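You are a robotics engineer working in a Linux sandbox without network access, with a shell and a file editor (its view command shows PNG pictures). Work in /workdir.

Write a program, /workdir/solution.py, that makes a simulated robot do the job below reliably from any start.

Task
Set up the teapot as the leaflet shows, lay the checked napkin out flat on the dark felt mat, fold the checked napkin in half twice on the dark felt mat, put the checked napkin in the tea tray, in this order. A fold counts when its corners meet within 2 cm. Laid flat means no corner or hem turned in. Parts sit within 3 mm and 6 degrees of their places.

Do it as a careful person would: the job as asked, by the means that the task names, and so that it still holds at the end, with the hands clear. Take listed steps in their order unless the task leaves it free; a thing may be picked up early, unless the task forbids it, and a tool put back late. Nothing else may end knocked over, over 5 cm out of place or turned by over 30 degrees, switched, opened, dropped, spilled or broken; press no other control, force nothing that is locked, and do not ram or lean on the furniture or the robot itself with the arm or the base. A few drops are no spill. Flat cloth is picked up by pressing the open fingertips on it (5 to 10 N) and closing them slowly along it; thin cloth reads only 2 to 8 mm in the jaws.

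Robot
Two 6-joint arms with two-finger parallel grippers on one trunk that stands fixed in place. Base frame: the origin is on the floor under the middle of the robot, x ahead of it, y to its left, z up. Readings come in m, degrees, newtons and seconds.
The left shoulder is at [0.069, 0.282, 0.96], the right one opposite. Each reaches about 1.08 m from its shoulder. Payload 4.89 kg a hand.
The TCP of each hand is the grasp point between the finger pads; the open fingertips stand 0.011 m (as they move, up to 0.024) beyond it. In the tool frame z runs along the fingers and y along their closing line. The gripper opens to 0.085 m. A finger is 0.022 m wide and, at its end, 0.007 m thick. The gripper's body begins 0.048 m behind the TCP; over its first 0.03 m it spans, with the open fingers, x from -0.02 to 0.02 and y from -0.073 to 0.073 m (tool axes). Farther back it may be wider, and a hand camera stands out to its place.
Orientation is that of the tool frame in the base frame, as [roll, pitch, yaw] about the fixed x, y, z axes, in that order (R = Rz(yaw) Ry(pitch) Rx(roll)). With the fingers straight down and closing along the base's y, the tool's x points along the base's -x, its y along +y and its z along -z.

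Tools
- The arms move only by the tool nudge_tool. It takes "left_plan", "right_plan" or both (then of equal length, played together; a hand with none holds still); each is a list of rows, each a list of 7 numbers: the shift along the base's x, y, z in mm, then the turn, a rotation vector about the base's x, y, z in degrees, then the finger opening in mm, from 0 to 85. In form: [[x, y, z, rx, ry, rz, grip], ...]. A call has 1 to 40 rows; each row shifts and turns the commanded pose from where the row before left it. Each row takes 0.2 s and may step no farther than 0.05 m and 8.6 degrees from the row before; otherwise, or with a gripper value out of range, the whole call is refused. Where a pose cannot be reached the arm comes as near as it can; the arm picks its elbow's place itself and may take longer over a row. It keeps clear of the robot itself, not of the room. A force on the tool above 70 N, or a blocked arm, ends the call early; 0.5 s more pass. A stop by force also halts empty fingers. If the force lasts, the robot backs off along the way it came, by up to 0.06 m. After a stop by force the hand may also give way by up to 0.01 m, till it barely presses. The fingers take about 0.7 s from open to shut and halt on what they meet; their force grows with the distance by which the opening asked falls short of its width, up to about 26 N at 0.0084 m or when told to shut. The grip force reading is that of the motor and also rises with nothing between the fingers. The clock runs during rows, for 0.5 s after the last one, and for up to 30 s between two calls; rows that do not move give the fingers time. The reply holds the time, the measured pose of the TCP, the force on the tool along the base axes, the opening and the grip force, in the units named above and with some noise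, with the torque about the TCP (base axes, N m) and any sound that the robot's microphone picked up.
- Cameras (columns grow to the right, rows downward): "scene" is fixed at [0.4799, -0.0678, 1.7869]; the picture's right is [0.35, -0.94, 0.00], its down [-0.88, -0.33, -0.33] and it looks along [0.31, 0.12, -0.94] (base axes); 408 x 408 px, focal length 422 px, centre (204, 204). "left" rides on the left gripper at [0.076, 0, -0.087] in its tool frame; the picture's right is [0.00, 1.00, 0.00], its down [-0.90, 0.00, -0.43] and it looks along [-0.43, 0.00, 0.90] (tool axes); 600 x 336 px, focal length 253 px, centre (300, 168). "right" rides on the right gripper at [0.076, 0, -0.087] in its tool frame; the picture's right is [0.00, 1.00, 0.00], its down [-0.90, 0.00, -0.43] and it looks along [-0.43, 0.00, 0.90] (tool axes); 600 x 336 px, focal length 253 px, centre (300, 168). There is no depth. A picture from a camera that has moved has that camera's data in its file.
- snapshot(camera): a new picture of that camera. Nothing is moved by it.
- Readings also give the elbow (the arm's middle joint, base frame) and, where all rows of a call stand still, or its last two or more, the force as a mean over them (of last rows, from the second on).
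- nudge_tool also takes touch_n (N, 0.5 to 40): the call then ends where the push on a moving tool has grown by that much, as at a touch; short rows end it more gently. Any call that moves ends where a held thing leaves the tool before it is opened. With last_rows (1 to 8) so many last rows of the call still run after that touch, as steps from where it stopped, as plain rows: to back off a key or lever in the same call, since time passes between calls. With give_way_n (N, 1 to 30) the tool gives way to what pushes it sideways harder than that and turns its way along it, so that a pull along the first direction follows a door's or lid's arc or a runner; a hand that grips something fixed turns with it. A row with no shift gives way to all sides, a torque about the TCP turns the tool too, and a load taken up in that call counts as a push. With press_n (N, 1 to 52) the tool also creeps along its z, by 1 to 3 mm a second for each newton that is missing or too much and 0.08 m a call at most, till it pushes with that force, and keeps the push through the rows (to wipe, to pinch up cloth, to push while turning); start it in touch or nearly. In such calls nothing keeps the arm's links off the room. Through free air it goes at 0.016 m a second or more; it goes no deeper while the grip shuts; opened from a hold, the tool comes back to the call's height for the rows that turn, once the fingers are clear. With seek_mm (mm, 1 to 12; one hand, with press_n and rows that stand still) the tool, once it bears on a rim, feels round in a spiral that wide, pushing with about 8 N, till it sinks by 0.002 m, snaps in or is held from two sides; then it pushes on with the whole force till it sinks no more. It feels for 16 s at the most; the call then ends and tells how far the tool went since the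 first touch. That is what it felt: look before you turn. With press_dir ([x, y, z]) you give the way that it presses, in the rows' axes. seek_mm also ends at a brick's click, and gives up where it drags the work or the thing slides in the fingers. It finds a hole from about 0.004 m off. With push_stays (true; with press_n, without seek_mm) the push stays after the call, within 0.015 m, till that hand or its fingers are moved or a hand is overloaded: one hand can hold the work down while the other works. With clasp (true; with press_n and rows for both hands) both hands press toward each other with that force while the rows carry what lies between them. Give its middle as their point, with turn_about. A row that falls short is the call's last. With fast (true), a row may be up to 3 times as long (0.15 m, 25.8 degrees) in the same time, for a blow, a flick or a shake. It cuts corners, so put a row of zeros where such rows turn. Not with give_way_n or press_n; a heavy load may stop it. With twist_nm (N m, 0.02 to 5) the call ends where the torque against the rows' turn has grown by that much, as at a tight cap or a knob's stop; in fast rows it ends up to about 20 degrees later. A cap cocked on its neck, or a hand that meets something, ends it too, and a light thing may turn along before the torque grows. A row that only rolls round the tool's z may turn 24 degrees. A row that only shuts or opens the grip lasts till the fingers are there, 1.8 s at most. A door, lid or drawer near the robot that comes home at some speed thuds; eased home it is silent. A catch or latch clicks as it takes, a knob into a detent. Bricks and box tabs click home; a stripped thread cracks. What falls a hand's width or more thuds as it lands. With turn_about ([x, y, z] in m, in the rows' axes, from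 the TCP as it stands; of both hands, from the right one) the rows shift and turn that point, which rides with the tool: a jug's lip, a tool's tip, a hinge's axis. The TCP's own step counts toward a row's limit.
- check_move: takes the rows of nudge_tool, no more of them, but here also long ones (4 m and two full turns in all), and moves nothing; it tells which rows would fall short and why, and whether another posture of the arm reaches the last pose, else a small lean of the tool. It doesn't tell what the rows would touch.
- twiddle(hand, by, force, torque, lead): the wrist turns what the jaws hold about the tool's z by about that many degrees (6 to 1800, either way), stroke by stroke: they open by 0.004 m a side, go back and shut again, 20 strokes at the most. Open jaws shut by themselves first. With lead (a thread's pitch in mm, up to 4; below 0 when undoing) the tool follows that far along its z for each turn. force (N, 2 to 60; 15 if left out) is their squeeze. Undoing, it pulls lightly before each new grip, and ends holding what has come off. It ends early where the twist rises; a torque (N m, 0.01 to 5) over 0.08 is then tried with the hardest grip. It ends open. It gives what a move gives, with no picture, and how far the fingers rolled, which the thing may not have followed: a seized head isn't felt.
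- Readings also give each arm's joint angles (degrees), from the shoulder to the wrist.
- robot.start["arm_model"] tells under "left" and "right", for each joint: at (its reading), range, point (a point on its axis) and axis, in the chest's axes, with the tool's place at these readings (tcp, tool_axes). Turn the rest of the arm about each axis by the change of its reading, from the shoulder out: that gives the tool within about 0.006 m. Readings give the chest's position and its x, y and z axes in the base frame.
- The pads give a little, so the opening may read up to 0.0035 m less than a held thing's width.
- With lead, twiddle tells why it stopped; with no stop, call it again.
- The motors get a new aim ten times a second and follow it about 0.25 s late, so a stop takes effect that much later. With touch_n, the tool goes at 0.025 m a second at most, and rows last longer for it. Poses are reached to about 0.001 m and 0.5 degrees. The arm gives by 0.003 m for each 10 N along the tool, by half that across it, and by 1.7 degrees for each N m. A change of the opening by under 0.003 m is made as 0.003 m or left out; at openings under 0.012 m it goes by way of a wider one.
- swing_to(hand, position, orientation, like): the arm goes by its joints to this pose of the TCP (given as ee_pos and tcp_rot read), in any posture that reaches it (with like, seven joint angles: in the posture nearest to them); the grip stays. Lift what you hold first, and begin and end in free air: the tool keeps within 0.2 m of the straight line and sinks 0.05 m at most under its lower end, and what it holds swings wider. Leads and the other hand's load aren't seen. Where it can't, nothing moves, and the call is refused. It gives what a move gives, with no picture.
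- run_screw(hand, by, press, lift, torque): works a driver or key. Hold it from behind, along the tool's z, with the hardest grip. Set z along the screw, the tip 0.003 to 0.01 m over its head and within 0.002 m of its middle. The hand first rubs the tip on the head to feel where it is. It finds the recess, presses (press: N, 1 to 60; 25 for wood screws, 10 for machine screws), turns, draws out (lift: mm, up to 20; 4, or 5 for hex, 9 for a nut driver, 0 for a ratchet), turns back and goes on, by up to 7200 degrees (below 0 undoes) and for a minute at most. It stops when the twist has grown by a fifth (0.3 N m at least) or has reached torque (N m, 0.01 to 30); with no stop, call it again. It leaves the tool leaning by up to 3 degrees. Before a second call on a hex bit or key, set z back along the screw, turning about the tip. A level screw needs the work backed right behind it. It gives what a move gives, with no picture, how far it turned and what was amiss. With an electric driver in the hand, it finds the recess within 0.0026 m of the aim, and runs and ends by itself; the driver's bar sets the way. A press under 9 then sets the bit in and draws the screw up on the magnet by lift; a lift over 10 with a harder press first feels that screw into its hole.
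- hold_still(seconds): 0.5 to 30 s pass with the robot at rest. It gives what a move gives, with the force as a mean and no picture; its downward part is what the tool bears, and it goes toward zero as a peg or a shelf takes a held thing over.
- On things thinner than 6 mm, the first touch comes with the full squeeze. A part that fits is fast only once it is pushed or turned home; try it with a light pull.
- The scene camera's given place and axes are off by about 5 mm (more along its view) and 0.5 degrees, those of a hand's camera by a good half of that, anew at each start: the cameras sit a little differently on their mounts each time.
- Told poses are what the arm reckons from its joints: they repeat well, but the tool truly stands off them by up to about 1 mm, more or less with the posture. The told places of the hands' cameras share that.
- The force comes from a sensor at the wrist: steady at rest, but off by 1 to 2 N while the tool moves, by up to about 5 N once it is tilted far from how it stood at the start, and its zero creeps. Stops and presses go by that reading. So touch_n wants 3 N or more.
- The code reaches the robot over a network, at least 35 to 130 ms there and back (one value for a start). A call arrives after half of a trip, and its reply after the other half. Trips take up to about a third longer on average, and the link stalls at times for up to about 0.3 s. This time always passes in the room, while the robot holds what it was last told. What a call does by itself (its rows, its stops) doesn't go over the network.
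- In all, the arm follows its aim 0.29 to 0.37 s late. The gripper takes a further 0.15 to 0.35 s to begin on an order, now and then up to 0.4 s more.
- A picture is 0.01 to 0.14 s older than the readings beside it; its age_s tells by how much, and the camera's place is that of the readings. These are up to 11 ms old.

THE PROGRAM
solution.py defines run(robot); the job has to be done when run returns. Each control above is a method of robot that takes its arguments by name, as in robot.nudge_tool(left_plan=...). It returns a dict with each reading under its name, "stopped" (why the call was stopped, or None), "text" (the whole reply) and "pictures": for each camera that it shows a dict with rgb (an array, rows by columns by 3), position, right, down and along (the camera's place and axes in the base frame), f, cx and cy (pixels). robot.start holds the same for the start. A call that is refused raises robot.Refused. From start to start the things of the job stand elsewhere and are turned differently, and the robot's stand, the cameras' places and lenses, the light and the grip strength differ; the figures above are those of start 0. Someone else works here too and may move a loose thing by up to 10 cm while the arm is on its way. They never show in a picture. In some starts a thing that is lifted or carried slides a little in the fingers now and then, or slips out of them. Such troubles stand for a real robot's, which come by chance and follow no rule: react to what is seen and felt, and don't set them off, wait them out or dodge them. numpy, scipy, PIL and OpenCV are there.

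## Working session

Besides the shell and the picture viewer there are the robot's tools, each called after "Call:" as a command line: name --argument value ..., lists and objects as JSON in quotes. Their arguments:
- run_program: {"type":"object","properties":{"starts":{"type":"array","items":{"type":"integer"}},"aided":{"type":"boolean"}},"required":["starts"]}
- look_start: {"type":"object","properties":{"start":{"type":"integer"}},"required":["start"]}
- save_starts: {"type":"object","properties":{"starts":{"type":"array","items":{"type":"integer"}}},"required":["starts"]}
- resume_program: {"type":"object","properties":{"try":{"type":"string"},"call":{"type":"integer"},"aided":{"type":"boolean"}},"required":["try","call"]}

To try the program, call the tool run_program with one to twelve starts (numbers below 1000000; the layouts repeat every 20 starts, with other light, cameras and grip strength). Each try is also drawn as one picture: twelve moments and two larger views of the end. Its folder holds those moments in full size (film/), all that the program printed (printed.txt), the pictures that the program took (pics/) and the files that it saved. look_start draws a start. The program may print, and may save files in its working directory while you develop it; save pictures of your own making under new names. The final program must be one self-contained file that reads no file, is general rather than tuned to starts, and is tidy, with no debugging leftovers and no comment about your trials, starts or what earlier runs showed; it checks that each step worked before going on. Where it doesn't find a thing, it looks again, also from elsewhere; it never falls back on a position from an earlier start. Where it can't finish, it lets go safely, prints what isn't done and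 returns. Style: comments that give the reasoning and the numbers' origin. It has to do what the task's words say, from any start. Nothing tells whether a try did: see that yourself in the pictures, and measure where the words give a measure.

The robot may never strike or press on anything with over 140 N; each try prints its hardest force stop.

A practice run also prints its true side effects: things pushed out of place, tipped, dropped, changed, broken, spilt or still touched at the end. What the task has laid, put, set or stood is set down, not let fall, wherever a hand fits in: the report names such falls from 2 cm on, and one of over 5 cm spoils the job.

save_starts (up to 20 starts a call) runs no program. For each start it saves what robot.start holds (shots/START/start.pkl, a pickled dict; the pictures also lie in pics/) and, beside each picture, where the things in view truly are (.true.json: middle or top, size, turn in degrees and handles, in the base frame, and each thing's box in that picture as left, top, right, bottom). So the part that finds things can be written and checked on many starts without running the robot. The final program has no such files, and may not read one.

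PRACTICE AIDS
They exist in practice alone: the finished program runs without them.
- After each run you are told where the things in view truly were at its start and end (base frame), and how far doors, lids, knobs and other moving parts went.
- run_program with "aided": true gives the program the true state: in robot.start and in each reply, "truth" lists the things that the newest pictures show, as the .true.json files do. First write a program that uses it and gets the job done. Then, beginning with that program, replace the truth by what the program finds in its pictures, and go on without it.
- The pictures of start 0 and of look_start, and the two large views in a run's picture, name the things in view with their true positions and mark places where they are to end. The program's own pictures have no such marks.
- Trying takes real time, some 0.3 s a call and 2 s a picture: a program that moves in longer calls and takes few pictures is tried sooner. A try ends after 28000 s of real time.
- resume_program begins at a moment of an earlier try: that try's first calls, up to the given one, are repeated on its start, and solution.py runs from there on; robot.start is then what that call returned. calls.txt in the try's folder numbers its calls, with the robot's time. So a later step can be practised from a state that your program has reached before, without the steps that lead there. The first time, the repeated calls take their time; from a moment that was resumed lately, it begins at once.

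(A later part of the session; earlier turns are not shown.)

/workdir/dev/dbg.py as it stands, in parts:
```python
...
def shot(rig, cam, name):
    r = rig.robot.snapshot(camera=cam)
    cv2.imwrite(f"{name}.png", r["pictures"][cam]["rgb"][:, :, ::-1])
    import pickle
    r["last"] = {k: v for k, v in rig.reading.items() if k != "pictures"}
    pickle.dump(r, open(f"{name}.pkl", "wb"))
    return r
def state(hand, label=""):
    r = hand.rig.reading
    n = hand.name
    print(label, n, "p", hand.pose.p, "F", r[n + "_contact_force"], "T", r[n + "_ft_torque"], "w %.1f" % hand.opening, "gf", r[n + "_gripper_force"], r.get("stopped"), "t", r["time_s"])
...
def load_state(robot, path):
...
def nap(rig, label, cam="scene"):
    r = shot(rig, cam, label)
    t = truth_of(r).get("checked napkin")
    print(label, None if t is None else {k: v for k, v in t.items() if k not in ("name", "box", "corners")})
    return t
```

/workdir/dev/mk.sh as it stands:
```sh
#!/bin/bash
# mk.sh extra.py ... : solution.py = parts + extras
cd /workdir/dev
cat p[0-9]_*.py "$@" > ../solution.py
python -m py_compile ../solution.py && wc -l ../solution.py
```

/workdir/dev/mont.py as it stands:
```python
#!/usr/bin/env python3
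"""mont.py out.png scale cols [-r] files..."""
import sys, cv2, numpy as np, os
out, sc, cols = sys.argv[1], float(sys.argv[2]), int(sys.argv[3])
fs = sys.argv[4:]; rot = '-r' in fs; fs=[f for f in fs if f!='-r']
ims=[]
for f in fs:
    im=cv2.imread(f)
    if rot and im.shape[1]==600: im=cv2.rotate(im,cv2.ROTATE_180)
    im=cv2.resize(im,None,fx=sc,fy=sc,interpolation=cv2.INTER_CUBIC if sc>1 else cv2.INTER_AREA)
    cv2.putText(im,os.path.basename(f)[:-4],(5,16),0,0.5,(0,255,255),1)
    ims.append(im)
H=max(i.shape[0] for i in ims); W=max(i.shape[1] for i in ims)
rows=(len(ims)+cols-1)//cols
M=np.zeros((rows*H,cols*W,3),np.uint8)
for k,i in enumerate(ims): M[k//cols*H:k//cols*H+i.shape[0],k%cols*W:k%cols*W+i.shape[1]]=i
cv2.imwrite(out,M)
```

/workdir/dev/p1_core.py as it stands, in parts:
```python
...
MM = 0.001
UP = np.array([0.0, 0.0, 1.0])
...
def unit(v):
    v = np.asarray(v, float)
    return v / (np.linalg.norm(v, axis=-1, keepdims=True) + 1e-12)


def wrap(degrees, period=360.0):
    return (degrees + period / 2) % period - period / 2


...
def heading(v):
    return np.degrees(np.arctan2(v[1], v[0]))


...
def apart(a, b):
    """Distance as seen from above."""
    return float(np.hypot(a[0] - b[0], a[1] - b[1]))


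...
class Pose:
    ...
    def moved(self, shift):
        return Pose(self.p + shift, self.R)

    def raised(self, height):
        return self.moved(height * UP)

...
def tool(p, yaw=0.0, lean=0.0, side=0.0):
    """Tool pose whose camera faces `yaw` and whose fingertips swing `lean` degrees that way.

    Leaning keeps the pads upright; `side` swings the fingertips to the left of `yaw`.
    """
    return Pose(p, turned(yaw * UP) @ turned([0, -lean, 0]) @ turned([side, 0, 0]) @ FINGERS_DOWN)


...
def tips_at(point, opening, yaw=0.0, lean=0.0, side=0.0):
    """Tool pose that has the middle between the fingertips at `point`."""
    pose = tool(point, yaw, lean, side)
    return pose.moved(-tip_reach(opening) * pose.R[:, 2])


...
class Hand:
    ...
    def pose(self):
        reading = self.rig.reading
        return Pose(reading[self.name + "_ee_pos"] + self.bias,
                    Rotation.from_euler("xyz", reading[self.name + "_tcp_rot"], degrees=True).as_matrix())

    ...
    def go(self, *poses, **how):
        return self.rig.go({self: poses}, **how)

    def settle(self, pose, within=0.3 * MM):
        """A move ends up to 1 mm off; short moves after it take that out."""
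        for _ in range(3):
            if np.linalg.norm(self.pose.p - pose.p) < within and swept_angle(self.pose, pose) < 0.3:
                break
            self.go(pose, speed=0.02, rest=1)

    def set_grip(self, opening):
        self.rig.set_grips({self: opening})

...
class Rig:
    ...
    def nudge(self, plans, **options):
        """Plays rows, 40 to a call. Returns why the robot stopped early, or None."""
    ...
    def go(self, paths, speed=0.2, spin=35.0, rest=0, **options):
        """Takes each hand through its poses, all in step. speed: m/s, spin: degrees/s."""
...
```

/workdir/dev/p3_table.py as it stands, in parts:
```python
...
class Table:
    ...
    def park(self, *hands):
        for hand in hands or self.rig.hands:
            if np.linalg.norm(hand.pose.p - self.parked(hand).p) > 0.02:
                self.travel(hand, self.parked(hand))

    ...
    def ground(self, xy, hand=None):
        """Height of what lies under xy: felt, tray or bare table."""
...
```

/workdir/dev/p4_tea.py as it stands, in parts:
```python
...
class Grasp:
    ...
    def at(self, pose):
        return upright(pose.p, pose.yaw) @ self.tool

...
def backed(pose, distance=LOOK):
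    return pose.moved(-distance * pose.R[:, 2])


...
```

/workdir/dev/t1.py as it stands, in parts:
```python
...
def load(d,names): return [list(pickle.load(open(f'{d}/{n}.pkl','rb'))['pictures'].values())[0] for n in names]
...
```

```bash
cd /workdir; ls runs/011_start1 runs/012_start1 runs/013_start1 runs/014_start1; cat dev/c1.py dev/c2.py dev/c3.py dev/c4.py; cat shots/1/pics/000_scene.true.json | python -c "
import json,sys
d=json.load(sys.stdin)
for t in d['things']:
    if 'napkin' in t['name']: print(t)
print([k for k in d])"
```

```text
runs/011_start1:
calls.txt
film
film.png
pics
printed.txt
r1.pkl
r1.png
r2.pkl
r2.png
s0.pkl
s0.png
solution.py
t1.pkl
t1.png

runs/012_start1:
calls.txt
film
film.png
h1.pkl
h1.png
h2.pkl
h2.png
h3.pkl
h3.png
pics
pla.pkl
pla.png
plb.pkl
plb.png
pra.pkl
pra.png
prb.pkl
prb.png
printed.txt
s2.pkl
s2.png
solution.py
t0.pkl
t0.png
t1.pkl
t1.png

runs/013_start1:
calls.txt
film
film.png
h1.pkl
h1.png
h2.pkl
h2.png
h3.pkl
h3.png
h4.pkl
h4.png
pics
pla.pkl
pla.png
plb.pkl
plb.png
pra.pkl
pra.png
prb.pkl
prb.png
printed.txt
s2.pkl
s2.png
solution.py
t0.pkl
t0.png
t1.pkl
t1.png

runs/014_start1:
calls.txt
film
film.png
pics
printed.txt
q0.pkl
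q0.png
q1.pkl
q1.png
q2.pkl
q2.png
q3.pkl
q3.png
q4.pkl
q4.png
q5.pkl
q5.png
solution.py
t0.pkl
t0.png
def run(robot):
    table = load_state(robot, "/workdir/runs/009_start1/state.pkl"); rig = table.rig
    L, R = rig.left, rig.right
    t = nap(rig, "s0")
    c = np.array(t["centre"])
    for i, (yaw, lean, h) in enumerate([(0, -15, 0.13), (0, 10, 0.10), (-60, 0, 0.08), (60, 0, 0.08)]):
        L.go(tool(at(c - 0.0 * toward(yaw), c[2] + h), yaw, lean), rest=1); shot(rig, "left", f"v{i}")
    k = np.array(t["own_corners"][2])
    way = unit(at(c - k, 0))
    yaw = heading(way)
    yaw = wrap(yaw, 180)
    L.set_grip(40)
    g = tips_at(at(k + 0.018 * way, table.level[L] - 0.003), 40, yaw)
    L.go(g.raised(0.1)); L.go(g.raised(0.03), rest=1); shot(rig, "left", "v4")
    L.go(g.raised(0.006), speed=0.05); state(L, "above")
    rows = [[0] * 6 + [40]] * 5 + [[0] * 6 + [w] for w in np.linspace(38, 0, 14)] + [[0] * 7] * 3
    rig.nudge({L: rows}, press_n=7); L.grip = 0; state(L, "pinched"); print(rig.reading["text"])
    shot(rig, "left", "v5")
    L.go(L.pose.raised(0.05), speed=0.05, rest=1); state(L, "up"); shot(rig, "left", "v6")
    L.go(tool((0.78, 0.15, 1.0), 0), tool((0.72, 0.05, 1.25), 0), speed=0.15, rest=5); state(L, "high")
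    nap(rig, "s1")
    R.go(tool((0.62, -0.3, 1.02), 60, 50), rest=1); nap(rig, "r1", "right")
def run(robot):
    table = load_state(robot, "/workdir/runs/009_start1/state.pkl"); rig = table.rig
    L, R = rig.left, rig.right
    t = nap(rig, "s0")
    c = np.array(t["centre"]); k = np.array(t["own_corners"][2]); way = unit(at(c - k, 0))
    pinch(table, L, k + 0.02 * way, wrap(heading(way), 180))
    L.go(L.pose.raised(0.05), speed=0.08)
    L.go(tool((0.76, 0.2, 1.17), -75), speed=0.15, rest=3)
    R.set_grip(85)
    R.go(tool((0.72, -0.16, 1.03), 85, 75), rest=1); nap(rig, "r1", "right")
    R.go(tool((0.45, -0.0, 1.03), 35, 75), rest=1); nap(rig, "r2", "right")
    table.park(R)
    L.go(tool((0.76, 0.2, 1.1), -75), tool((0.78, -0.1, 0.79), -75), tool((0.78, -0.18, 0.775), -75), speed=0.15, rest=1)
    L.set_grip(40); L.go(L.pose.raised(0.1))
    t = top_view(table, L, (0.78, 0.0), "t1")
def run(robot):
    table = load_state(robot, "/workdir/runs/009_start1/state.pkl"); rig = table.rig
    L, R = rig.left, rig.right
    L.grip = R.grip = 85
    t = nap(rig, "t0", "left")
    K = np.array(t["own_corners"])
    w1 = toward(5); w2 = toward(75)
    pinch(table, R, K[2] + 0.02 * w2, -105, name="pr")
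    pinch(table, L, K[1] + 0.02 * w1, 5, name="pl")
    rig.go({h: [h.pose.raised(0.04)] for h in (L, R)}, speed=0.08)
    def both(x, z, half, lean=0, **kw):
        rig.go({L: [tool((x, -0.03 + half, z), 0, lean)], R: [tool((x, -0.03 - half, z), 0, lean)]}, **kw)
    both(0.72, 1.1, 0.09, speed=0.15, rest=2); state(L); state(R)
    for half in (0.095, 0.1, 0.104):
        both(0.72, 1.1, half, speed=0.02, rest=3); print(half, L.force, R.force, rig.reading["stopped"])
    both(0.72, 1.1, 0.098, speed=0.02)
    nap(rig, "h1", "left"); nap(rig, "h2", "scene")
    both(0.55, 1.08, 0.098); both(0.57, 0.79, 0.098, rest=2); nap(rig, "h3", "scene")
    both(0.75, 0.785, 0.098, speed=0.1)
    both(0.94, 0.775, 0.098, 15, speed=0.1); both(0.94, 0.77, 0.098, 15, speed=0.1)
    rig.set_grips({L: 40, R: 40})
    rig.go({h: [h.pose.raised(0.06)] for h in (L, R)}, speed=0.08)
    table.park(R)
    top_view(table, L, (0.8, -0.03), "t1")
    table.park(L); nap(rig, "s2")
def run(robot):
    table = load_state(robot, "/workdir/runs/009_start1/state.pkl"); rig = table.rig
    L, R = rig.left, rig.right
    L.grip = 85; R.grip = 40
    t = nap(rig, "t0")
    K = np.array(t["own_corners"])
    hem = unit(at(K[0] - K[3], 0)); inward = np.cross(hem, UP)
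    a = heading(hem)
    pinch(table, R, K[3] + 0.013 * hem + 0.022 * inward, a, span=32, name="pr")
    pinch(table, L, K[0] - 0.013 * hem + 0.022 * inward, a - 180, span=32, name="pl")
    rig.go({h: [h.pose.raised(0.04)] for h in (L, R)}, speed=0.08)
    def both(x, z, half, side=0, **kw):
        return rig.go({L: [tool((x, -0.03 + half, z), -90, 0, side)], R: [tool((x, -0.03 - half, z), 90, 0, -side)]}, **kw)
    both(0.78, 1.06, 0.115, 30, speed=0.15, rest=2); state(L); state(R)
    print(both(0.78, 1.06, 0.145, 30, speed=0.01, touch_n=3)); state(L); state(R)
    half = apart(L.pose.p, R.pose.p) / 2; print("half", half)
    half -= 0.001
    nap(rig, "h1", "left"); nap(rig, "h2", "scene")
    both(1.0, 1.07, half, 45, rest=3, speed=0.15); nap(rig, "h3", "scene")
    P = [(0.97, 1.02, 45), (0.9, 0.95, 45), (0.72, 0.785, 45), (0.69, 0.772, 45)]
    rig.go({L: [tool((x, -0.03 + half, z), -90, 0, s) for x, z, s in P], R: [tool((x, -0.03 - half, z), 90, 0, -s) for x, z, s in P]}, speed=0.15)
    nap(rig, "h4", "left")
    rig.set_grips({L: 20, R: 20})
    rig.go({h: [backed(h.pose, 0.05)] for h in (L, R)}, speed=0.08)
    table.park(R)
    top_view(table, L, (0.8, -0.03), "t1", 0.22)
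    table.park(L); nap(rig, "s2")
{'name': 'checked napkin', 'centre': [0.797, 0.299, 0.758], 'corners': [[0.828, 0.185, 0.741], [0.902, 0.25, 0.754], [0.843, 0.395, 0.741], [0.708, 0.347, 0.741]], 'top_z': 0.807, 'own_corners': [[0.742, 0.395, 0.757], [0.775, 0.283, 0.741], [0.828, 0.185, 0.741], [0.843, 0.395, 0.741]], 'lies_open': 0.33, 'box': [58, 186, 133, 248]}
['time_s', 'things']
```

```bash
cd /workdir; python - <<'E'
import cv2, json, numpy as np
ims=[]
for i in range(20):
    im=cv2.imread(f'shots/{i}/pics/000_scene.png')
    d=json.load(open(f'shots/{i}/pics/000_scene.true.json'))
    t=[t for t in d['things'] if 'napkin' in t['name']][0]
    b=t['box']; c=((b[0]+b[2])/2,(b[1]+b[3])/2)
    cr=cv2.getRectSubPix(im,(100,100),c)
    cr=cv2.resize(cr,None,fx=3.2,fy=3.2,interpolation=cv2.INTER_CUBIC)
    cv2.putText(cr,str(i),(5,16),0,0.6,(0,255,255),1)
    ims.append(cr)
M=np.vstack([np.hstack(ims[r*5:r*5+5]) for r in range(4)])
cv2.imwrite('v/a.png',M)
E
```

```text
(no output)
```

View /workdir/v/a.png

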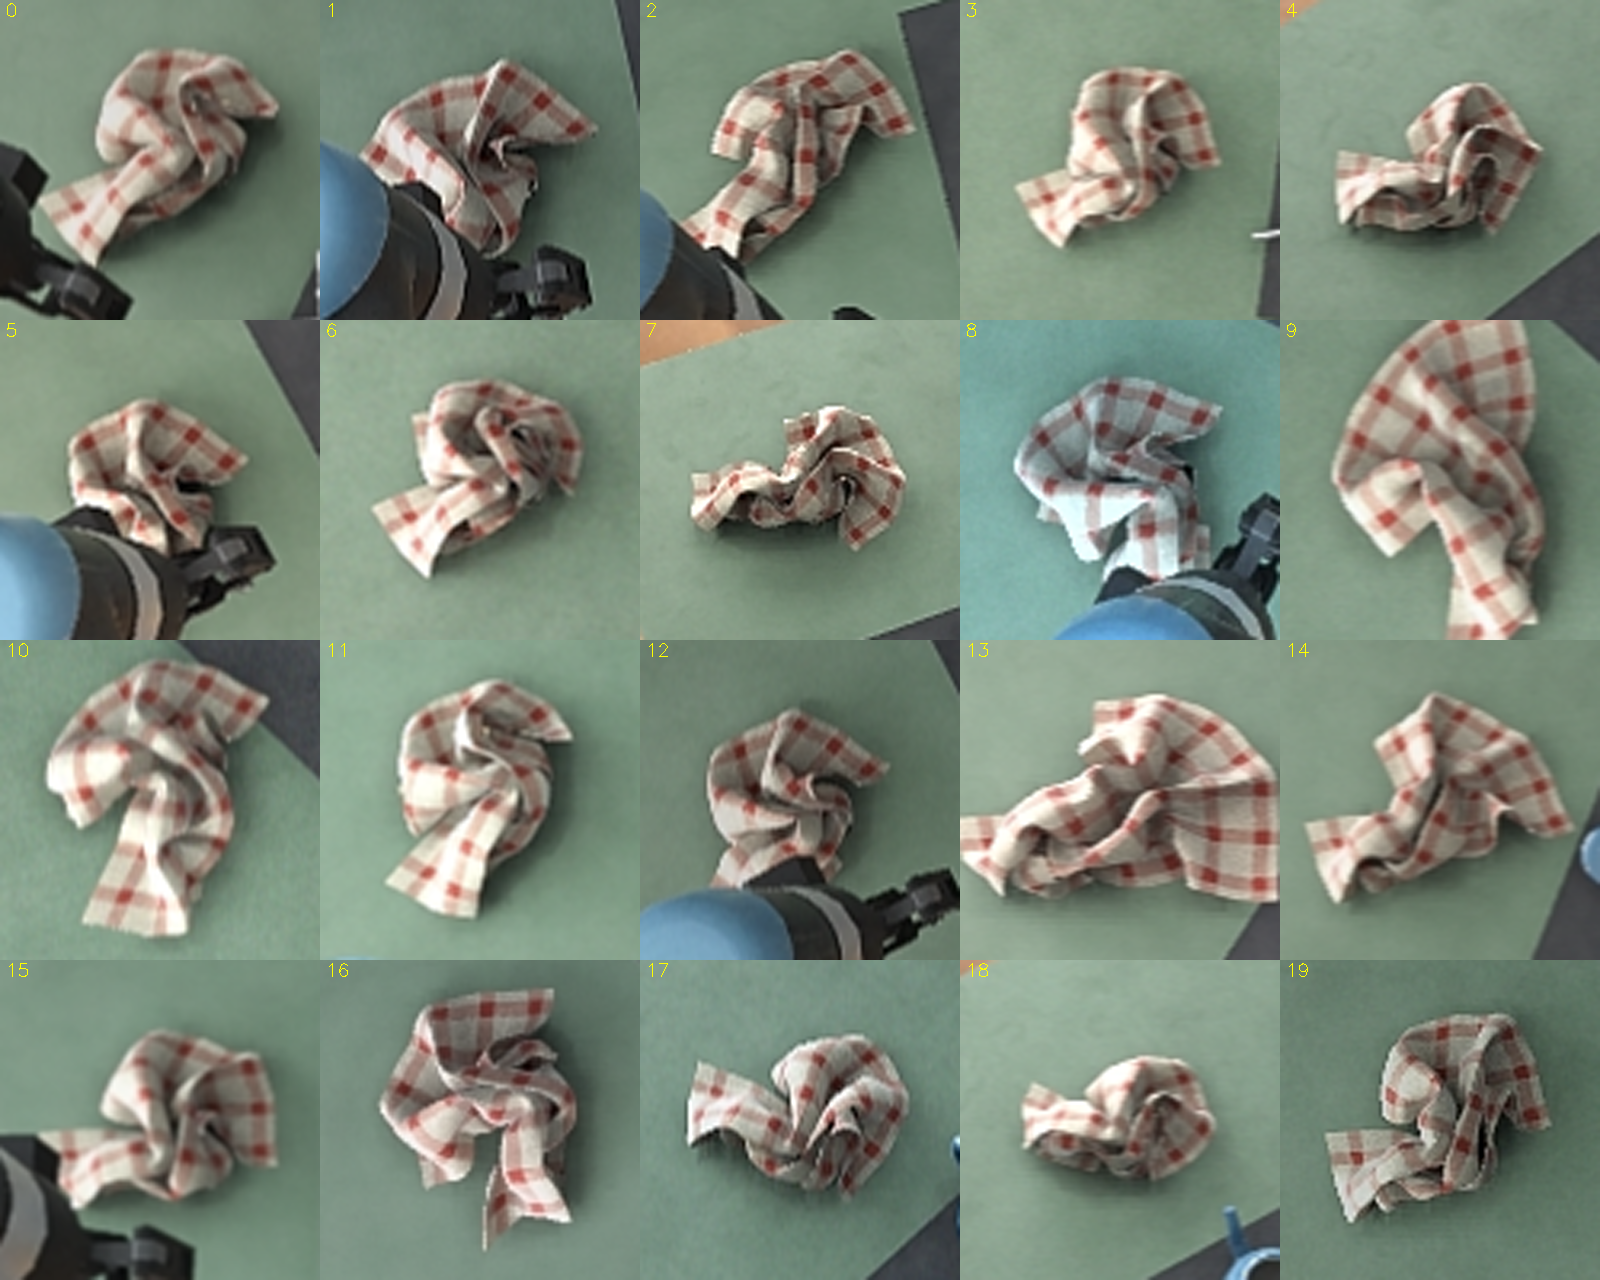

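```bash
cd /workdir; python dev/mont.py v/a.png 1.3 2 -r runs/011_start1/r1.png runs/011_start1/r2.png runs/011_start1/t1.png runs/012_start1/t1.png runs/012_start1/plb.png runs/012_start1/h1.png runs/014_start1/q1.png runs/014_start1/q3.png
```

```text
(no output)
```

View /workdir/v/a.png

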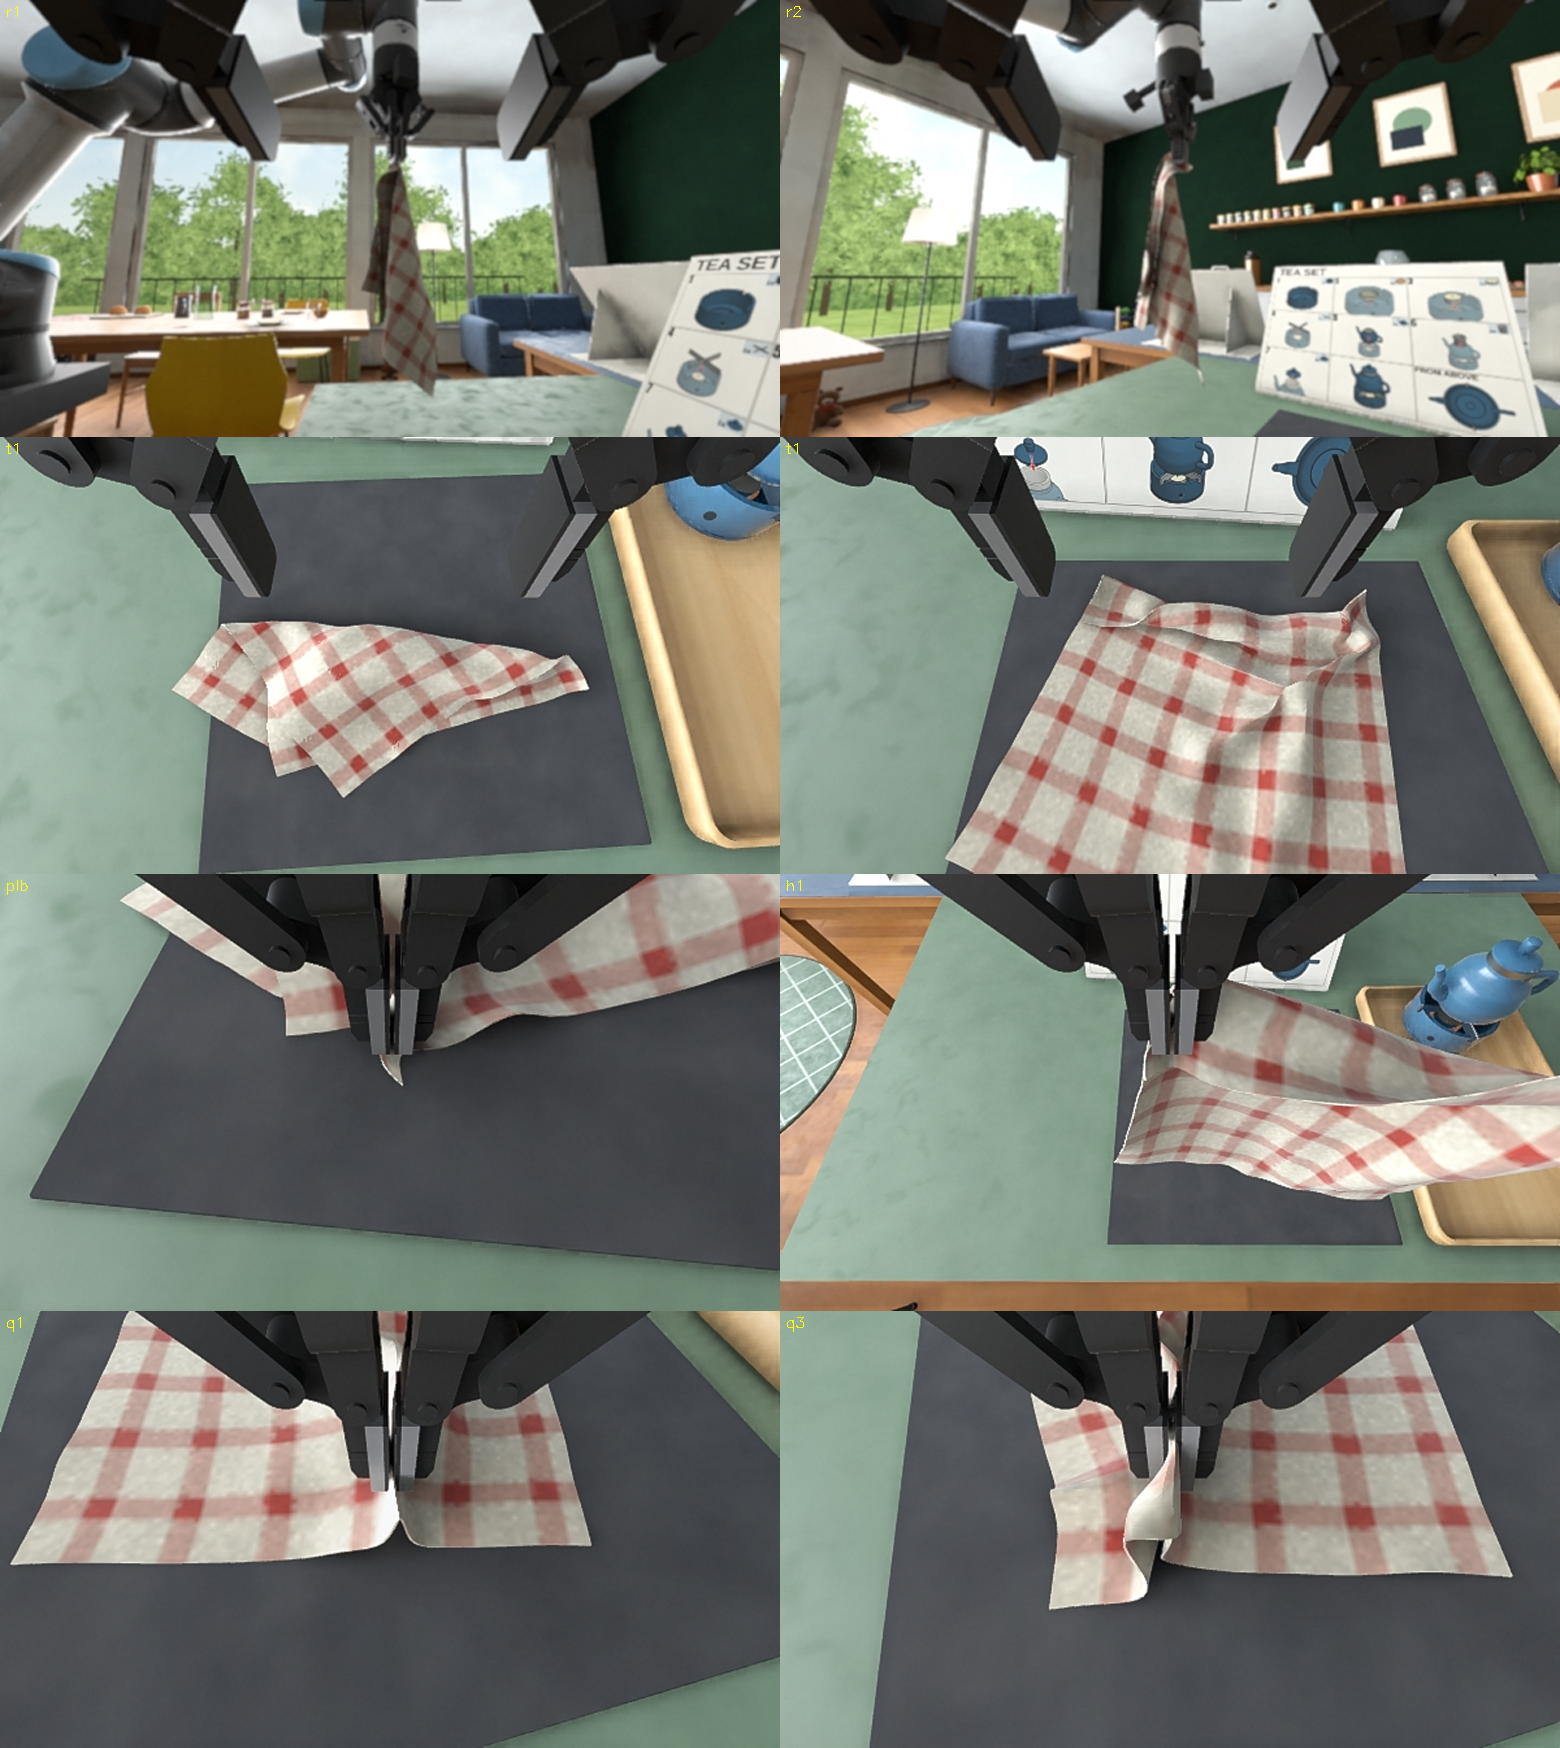

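```bash
cd /workdir/dev; cat > cx.py <<'E'
def yaw_for(hand, out):
    """closing line along `out`, camera on the hand's own outer side if possible"""
    y = wrap(heading(out) + 90, 180)
    return min((y, wrap(y + 180)), key=lambda v: abs(wrap(v + hand.side * 60)))
def pinch(table, hand, anchor, out, span=45, press=7, name=None, still=1.0, lean=0, step=4, yaw=None):
    rig = table.rig
    if abs(hand.grip - span) > 1: hand.set_grip(span)
    out = unit(at(out, 0)); yaw = yaw_for(hand, out) if yaw is None else yaw
    g = tips_at(at(anchor, table.ground(anchor, hand)) + out * span * MM / 2, span, yaw, lean)
    now = hand.pose
    if apart(now.p, g.p) > 0.02: hand.go(now.raised(max(0, 0.83 - now.p[2])), g.raised(0.06))
    hand.go(g.raised(0.02), speed=0.1); hand.settle(g.raised(0.005), 0.7 * MM)
    if name: shot(rig, hand.name, name + "a")
    ws = list(np.arange(span, 12, -step)) + [0]
    rows = [[0] * 6 + [span]] * 6 + [[*(-out * (a - b) / 2 * still), 0, 0, 0, b] for a, b in zip(ws, ws[1:])] + [[0] * 7] * 3
    rig.nudge({hand: rows}, press_n=press, press_dir=[0, 0, -1]); hand.grip = 0
    state(hand, "pinched")
    if name: shot(rig, hand.name, name + "b")
def unpinch(table, outs, span=45, press=4, still=1.0, step=4):
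    rig = table.rig
    ws = [0] + list(np.arange(13, span + 0.1, step))
    rig.nudge({h: [[0] * 7] * 4 + [[*(unit(o) * (b - a) / 2 * still), 0, 0, 0, b] for a, b in zip(ws, ws[1:])] + [[0] * 6 + [ws[-1]]] * 2 for h, o in outs.items()}, press_n=press, press_dir=[0, 0, -1])
    for h in outs: h.grip = ws[-1]; state(h, "unpinched")
def top_view(table, hand, point, name, h=0.2):
    hand.set_grip(85)
    hand.go(tool(at(point, 0.743 + h) + (0.02, 0, 0), 0, -12), rest=1)
    return nap(table.rig, name, hand.name)
E
cat > c6.py <<'E'
def run(robot):
    table = load_state(robot, "/workdir/runs/009_start1/state.pkl"); rig = table.rig
    L, R = rig.left, rig.right
    L.grip = 85; R.grip = 40
    t = nap(rig, "t0")
    K = np.array(t["own_corners"])
    hem = unit(at(K[0] - K[3], 0)); inward = np.cross(hem, UP)
    pinch(table, L, K[0] - 0.013 * hem + 0.028 * inward, -inward, name="pl")
    pinch(table, R, K[3] + 0.013 * hem + 0.048 * inward, -inward, name="pr")
    p = {h: h.pose for h in (L, R)}
    rig.go({h: [p[h].raised(0.04).moved(0.01 * inward)] for h in (L, R)}, speed=0.08, rest=1)
    for h in (L, R): state(h); shot(rig, h.name, "u" + h.name[0])
    rig.go({h: [p[h].raised(0.005)] for h in (L, R)}, speed=0.08, rest=1)
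    unpinch(table, {L: -inward, R: -inward})
    for h in (L, R): shot(rig, h.name, "o" + h.name[0])
    rig.go({h: [h.pose.raised(0.04)] for h in (L, R)}, speed=0.08, rest=1)
    for h in (L, R): shot(rig, h.name, "z" + h.name[0])
    table.park(R)
    top_view(table, L, (0.76, -0.03), "t1", 0.22)
E
./mk.sh dbg.py cx.py c6.py
```

```text
1304 ../solution.py
```

Call:
resume_program --try "012_start1" --call 234 --aided true

```text
start 1: the program ran to its end; ended at 461 s after 34 calls; force stops 0; side effects: none; picture: runs/015_start1/film.png
truly, at the start (base frame, m): tealight glass middle [0.716, -0.19, 0.749], turned 104.0 degrees; tealight middle [0.701, -0.1, 0.751], turned 128.0 degrees; warmer cross middle [0.724, 0.044, 0.75], turned -48.0 degrees; teapot middle [0.907, 0.044, 0.781], turned 112.0 degrees; tea infuser middle [0.791, -0.19, 0.773], turned -86.0 degrees; teapot lid middle [0.853, -0.113, 0.759], turned 176.0 degrees; checked napkin middle [0.797, 0.299, 0.758], its own corners [[0.742, 0.395, 0.757], [0.775, 0.283, 0.741], [0.828, 0.185, 0.741], [0.843, 0.395, 0.741]], 33% lying open; dark felt mat top [0.828, -0.03, 0.743], turned 180.0 degrees; tea tray top [0.843, -0.36, 0.746], turned 180.0 degrees; tea tray middle [0.843, -0.36, 0.752], turned -90.0 degrees
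truly, at the end (base frame, m): tealight glass middle [0.97, -0.36, 0.758], turned 74.0 degrees; tealight middle [0.97, -0.36, 0.764], turned 105.0 degrees; warmer cross middle [0.97, -0.361, 0.789], turned -90.0 degrees; teapot middle [0.97, -0.358, 0.834], turned -90.0 degrees; tea infuser middle [0.971, -0.359, 0.852], turned -100.0 degrees; teapot lid middle [0.972, -0.359, 0.891], turned 159.0 degrees; checked napkin middle [0.856, -0.014, 0.748], its own corners [[0.784, 0.143, 0.755], [0.931, 0.088, 0.755], [0.957, -0.147, 0.763], [0.703, -0.103, 0.745]], 75% lying open; dark felt mat top [0.828, -0.03, 0.743], turned 180.0 degrees; tea tray top [0.843, -0.36, 0.746], turned 180.0 degrees; tea set leaflet middle [1.158, 0.004, 0.873], turned -95.0 degrees; tea tray middle [0.843, -0.36, 0.752], turned -90.0 degrees; tea warmer middle [0.971, -0.36, 0.768], turned -90.0 degrees
t0 {'centre': [0.855, -0.014, 0.747], 'top_z': 0.766, 'own_corners': [[0.775, 0.151, 0.744], [0.936, 0.086, 0.754], [0.957, -0.137, 0.766], [0.706, -0.116, 0.744]], 'lies_open': 0.78}
pinched left p [0.7985 0.1312 0.7678] F [-3.5, 1.6, 7.1] T [-0.13, 0.01, -0.01] w 2.0 gf 2.7 None t 427.9
pinched right p [ 0.7547 -0.1153  0.7686] F [-2.7, 2.0, 7.8] T [0.08, 0.07, 0.02] w 2.5 gf 1.6 None t 443.8
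 left p [0.8079 0.1289 0.8046] F [0.1, 0.8, 0.5] T [-0.12, 0.05, -0.02] w 2.0 gf 2.5 None t 445.4
 right p [ 0.7646 -0.1183  0.8051] F [0.2, -0.5, -0.6] T [0.09, 0.03, 0.0] w 2.5 gf 2.6 None t 445.4
unpinched left p [0.778  0.1367 0.7649] F [2.1, 0.6, 3.2] T [-0.1, 0.01, 0.02] w 45.9 gf 1.3 None t 450.7
unpinched right p [ 0.7346 -0.1099  0.7665] F [1.8, -1.3, 3.7] T [0.1, 0.05, 0.02] w 44.8 gf 0.3 None t 450.7
t1 {'centre': [0.856, -0.014, 0.748], 'top_z': 0.766, 'own_corners': [[0.784, 0.143, 0.755], [0.931, 0.088, 0.755], [0.957, -0.147, 0.763], [0.703, -0.103, 0.745]], 'lies_open': 0.75}
```

```bash
cd /workdir/runs/015_start1; python ../../dev/mont.py ../../v/a.png 1.2 2 -r pla.png pra.png plb.png prb.png ul.png ur.png ol.png or.png zl.png zr.png
```

```text
(no output)
```

View /workdir/v/a.png

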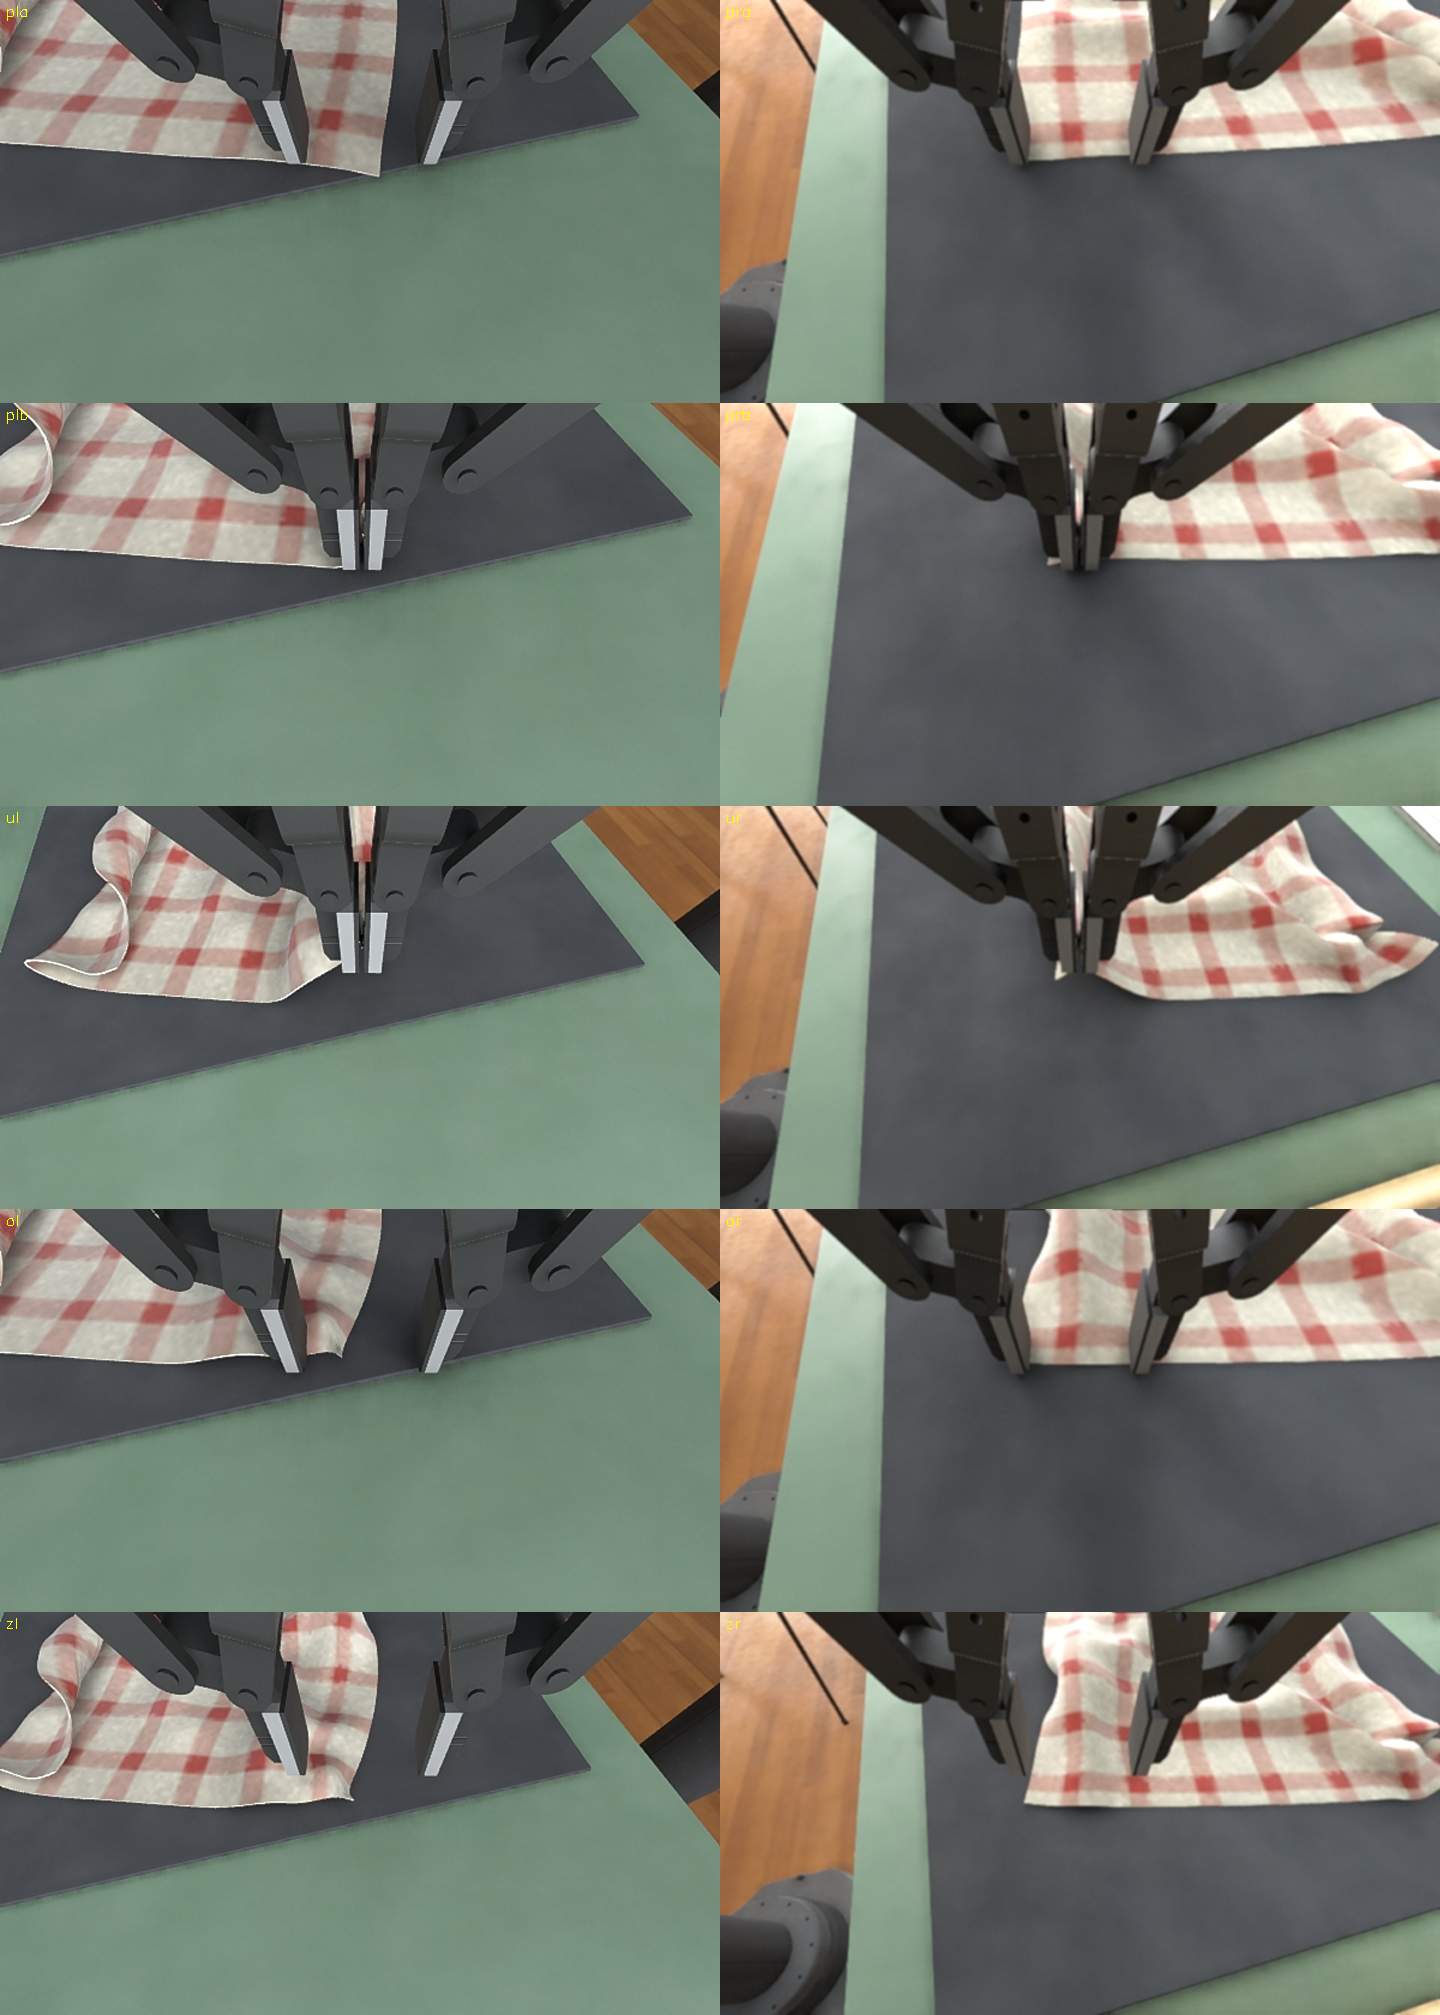

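```bash
cd /workdir/dev; cat > c7.py <<'E'
def run(robot):
    table = load_state(robot, "/workdir/runs/009_start1/state.pkl"); rig = table.rig
    L, R = rig.left, rig.right
    L.grip = 85; R.grip = 40
    t = nap(rig, "t0")
    K = np.array(t["own_corners"])
    hem = unit(at(K[0] - K[3], 0)); inward = np.cross(hem, UP)
    pinch(table, L, K[0] - 0.014 * hem + 0.05 * inward, -inward)
    pinch(table, R, K[3] + 0.014 * hem + 0.05 * inward, -inward)
    rig.go({h: [h.pose.raised(0.05)] for h in (L, R)}, speed=0.08)
    def pair(x, z, half, side=0):
        return {L: tips_at((x, -0.03 + half, z), 0, -90, 0, side), R: tips_at((x, -0.03 - half, z), 0, 90, 0, -side)}
    def both(*P, **kw):
        P = [pair(*p) for p in P]
        return rig.go({h: [p[h] for p in P] for h in (L, R)}, **kw)
    both((0.8, 1.04, 0.112, 20), speed=0.15, rest=2); state(L); state(R)
    print(both((0.8, 1.04, 0.145, 20), speed=0.01, touch_n=3)); state(L); state(R)
    half = apart(L.pose.p, R.pose.p) / 2; print("half", half)
    half -= 0.003
    both((0.8, 1.04, half, 20), speed=0.02, rest=2); state(L); state(R)
    shot(rig, "left", "h1")
    both((1.02, 1.03, half, 45), rest=3, speed=0.15); nap(rig, "h2", "left")
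    both((0.99, 1.0, half, 45), (0.9, 0.93, half, 30), speed=0.15);  nap(rig, "h3", "left")
    both((0.74, 0.775, half, 0), (0.715, 0.755, half, 0), speed=0.15); nap(rig, "h4", "left")
    both((0.71, 0.748, half, 0), speed=0.05)
    unpinch(table, {L: (-1, 0, 0), R: (-1, 0, 0)})
    shot(rig, "left", "o1"); shot(rig, "right", "o2")
    rig.go({h: [backed(h.pose, 0.05)] for h in (L, R)}, speed=0.08)
    table.park(R)
    top_view(table, L, (0.8, -0.03), "t1", 0.22)
    table.park(L); nap(rig, "s2")
E
./mk.sh dbg.py cx.py c7.py
```

```text
1316 ../solution.py
```

Call:
resume_program --try "012_start1" --call 234 --aided true

```text
start 1: the program ran to its end; ended at 479 s after 38 calls; force stops 0; side effects: none; picture: runs/016_start1/film.png
truly, at the start (base frame, m): tealight glass middle [0.716, -0.19, 0.749], turned 104.0 degrees; tealight middle [0.701, -0.1, 0.751], turned 128.0 degrees; warmer cross middle [0.724, 0.044, 0.75], turned -48.0 degrees; teapot middle [0.907, 0.044, 0.781], turned 112.0 degrees; tea infuser middle [0.791, -0.19, 0.773], turned -86.0 degrees; teapot lid middle [0.853, -0.113, 0.759], turned 176.0 degrees; checked napkin middle [0.797, 0.299, 0.758], its own corners [[0.742, 0.395, 0.757], [0.775, 0.283, 0.741], [0.828, 0.185, 0.741], [0.843, 0.395, 0.741]], 33% lying open; dark felt mat top [0.828, -0.03, 0.743], turned 180.0 degrees; tea tray top [0.843, -0.36, 0.746], turned 180.0 degrees; tea tray middle [0.843, -0.36, 0.752], turned -90.0 degrees
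truly, at the end (base frame, m): tealight glass middle [0.97, -0.36, 0.758], turned 74.0 degrees; warmer cross middle [0.97, -0.361, 0.789], turned -90.0 degrees; teapot middle [0.97, -0.358, 0.834], turned -90.0 degrees; tea infuser middle [0.971, -0.359, 0.852], turned -100.0 degrees; teapot lid middle [0.972, -0.359, 0.891], turned 159.0 degrees; checked napkin middle [0.865, 0.09, 0.751], its own corners [[0.684, 0.114, 0.744], [0.933, 0.116, 0.764], [0.891, 0.093, 0.744], [0.88, 0.036, 0.744]], 35% lying open; dark felt mat top [0.828, -0.03, 0.743], turned 180.0 degrees; tea tray top [0.843, -0.36, 0.746], turned 180.0 degrees
t0 {'centre': [0.855, -0.014, 0.747], 'top_z': 0.766, 'own_corners': [[0.775, 0.151, 0.744], [0.936, 0.086, 0.754], [0.957, -0.137, 0.766], [0.706, -0.116, 0.744]], 'lies_open': 0.78}
pinched left p [0.8197 0.1247 0.7678] F [-3.4, 1.5, 7.4] T [-0.06, 0.04, -0.01] w 2.5 gf 3.7 None t 428.0
pinched right p [ 0.758  -0.1141  0.7687] F [-3.7, -0.4, 8.0] T [0.09, 0.09, 0.04] w 2.0 gf 3.2 None t 442.9
 left p [0.7922 0.0825 1.0625] F [1.1, 0.3, -0.2] T [-0.04, 0.15, -0.04] w 2.0 gf 3.8 None t 447.4
 right p [ 0.792  -0.1425  1.0623] F [1.4, -0.1, 0.6] T [0.03, 0.26, 0.0] w 1.1 gf 1.7 None t 447.4
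stopped in row 17 (right hand): the held thing left the tool; the commanded pose is now the measured one
 left p [0.7926 0.1124 1.0625] F [0.6, -0.1, -0.4] T [0.0, 0.1, 0.0] w 2.0 gf 3.8 stopped in row 17 (right hand): the held thing left the tool; the commanded pose is now the measured one t 451.1
 right p [ 0.792  -0.1731  1.0628] F [1.2, 0.0, 1.4] T [0.01, 0.27, 0.01] w 0.3 gf 0.2 stopped in row 17 (right hand): the held thing left the tool; the commanded pose is now the measured one t 451.1
half 0.14272201199164386
 left p [0.792  0.1094 1.0622] F [1.1, 0.1, -0.4] T [0.0, 0.15, -0.01] w 2.0 gf 4.3 None t 452.4
 right p [ 0.792  -0.1703  1.0629] F [0.8, -0.3, 1.6] T [0.05, 0.21, 0.02] w 0.3 gf 0.0 None t 452.4
h2 {'centre': [1.006, 0.087, 0.873], 'top_z': 1.04, 'own_corners': [[1.029, 0.121, 1.023], [1.03, 0.144, 0.821], [0.895, 0.086, 0.744], [0.975, 0.059, 0.8]], 'lies_open': 0.15}
h3 {'centre': [0.959, 0.096, 0.802], 'top_z': 0.942, 'own_corners': [[0.907, 0.121, 0.921], [1.023, 0.144, 0.763], [0.897, 0.093, 0.747], [0.933, 0.046, 0.744]], 'lies_open': 0.2}
h4 {'centre': [0.869, 0.09, 0.752], 'top_z': 0.778, 'own_corners': [[0.717, 0.122, 0.745], [0.937, 0.117, 0.766], [0.891, 0.094, 0.744], [0.884, 0.038, 0.744]], 'lies_open': 0.33}
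unpinched left p [0.6882 0.1099 0.7653] F [2.0, -0.8, 4.2] T [0.02, -0.05, -0.02] w 45.6 gf 1.1 None t 464.9
unpinched right p [ 0.6873 -0.17    0.765 ] F [2.5, -0.6, 4.9] T [-0.01, 0.1, 0.04] w 45.9 gf 0.8 None t 464.9
t1 {'centre': [0.865, 0.09, 0.751], 'top_z': 0.778, 'own_corners': [[0.684, 0.114, 0.744], [0.933, 0.116, 0.764], [0.891, 0.093, 0.744], [0.88, 0.036, 0.744]], 'lies_open': 0.35}
s2 {'centre': [0.865, 0.09, 0.751], 'top_z': 0.778, 'own_corners': [[0.684, 0.114, 0.744], [0.933, 0.116, 0.764], [0.891, 0.093, 0.744], [0.88, 0.036, 0.744]], 'lies_open': 0.35}
```

```bash
cd /workdir/runs/016_start1; tail -42 calls.txt | cut -c1-200; python ../../dev/mont.py ../../v/a.png 1.2 2 -r h1.png h2.png o1.png t1.png
```

```text
231 407.5 s nudge_tool
232 407.5 s snapshot
233 411.7 s nudge_tool
234 411.7 s snapshot
235 412.8 s hold_still
236 412.8 s snapshot
237 414.5 s nudge_tool
238 418.4 s nudge_tool
239 419.7 s nudge_tool
240 421.4 s nudge_tool
241 422.6 s nudge_tool
242 423.7 s nudge_tool
243 428.0 s nudge_tool
244 429.3 s nudge_tool
245 432.6 s nudge_tool
246 434.6 s nudge_tool
247 436.4 s nudge_tool
248 437.5 s nudge_tool
249 438.6 s nudge_tool
250 442.9 s nudge_tool
251 444.4 s nudge_tool
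252 447.4 s nudge_tool
253 451.1 s nudge_tool
254 452.4 s nudge_tool
255 452.4 s snapshot
256 455.4 s nudge_tool
257 455.4 s snapshot
258 457.7 s nudge_tool
259 457.7 s snapshot
260 460.2 s nudge_tool
261 460.3 s snapshot
262 461.2 s nudge_tool
263 464.9 s nudge_tool
264 465.0 s snapshot
265 465.1 s snapshot
266 466.6 s nudge_tool
267 470.0 s nudge_tool
268 471.7 s nudge_tool
269 474.8 s nudge_tool
270 474.8 s snapshot
271 478.8 s nudge_tool
272 478.9 s snapshot
```

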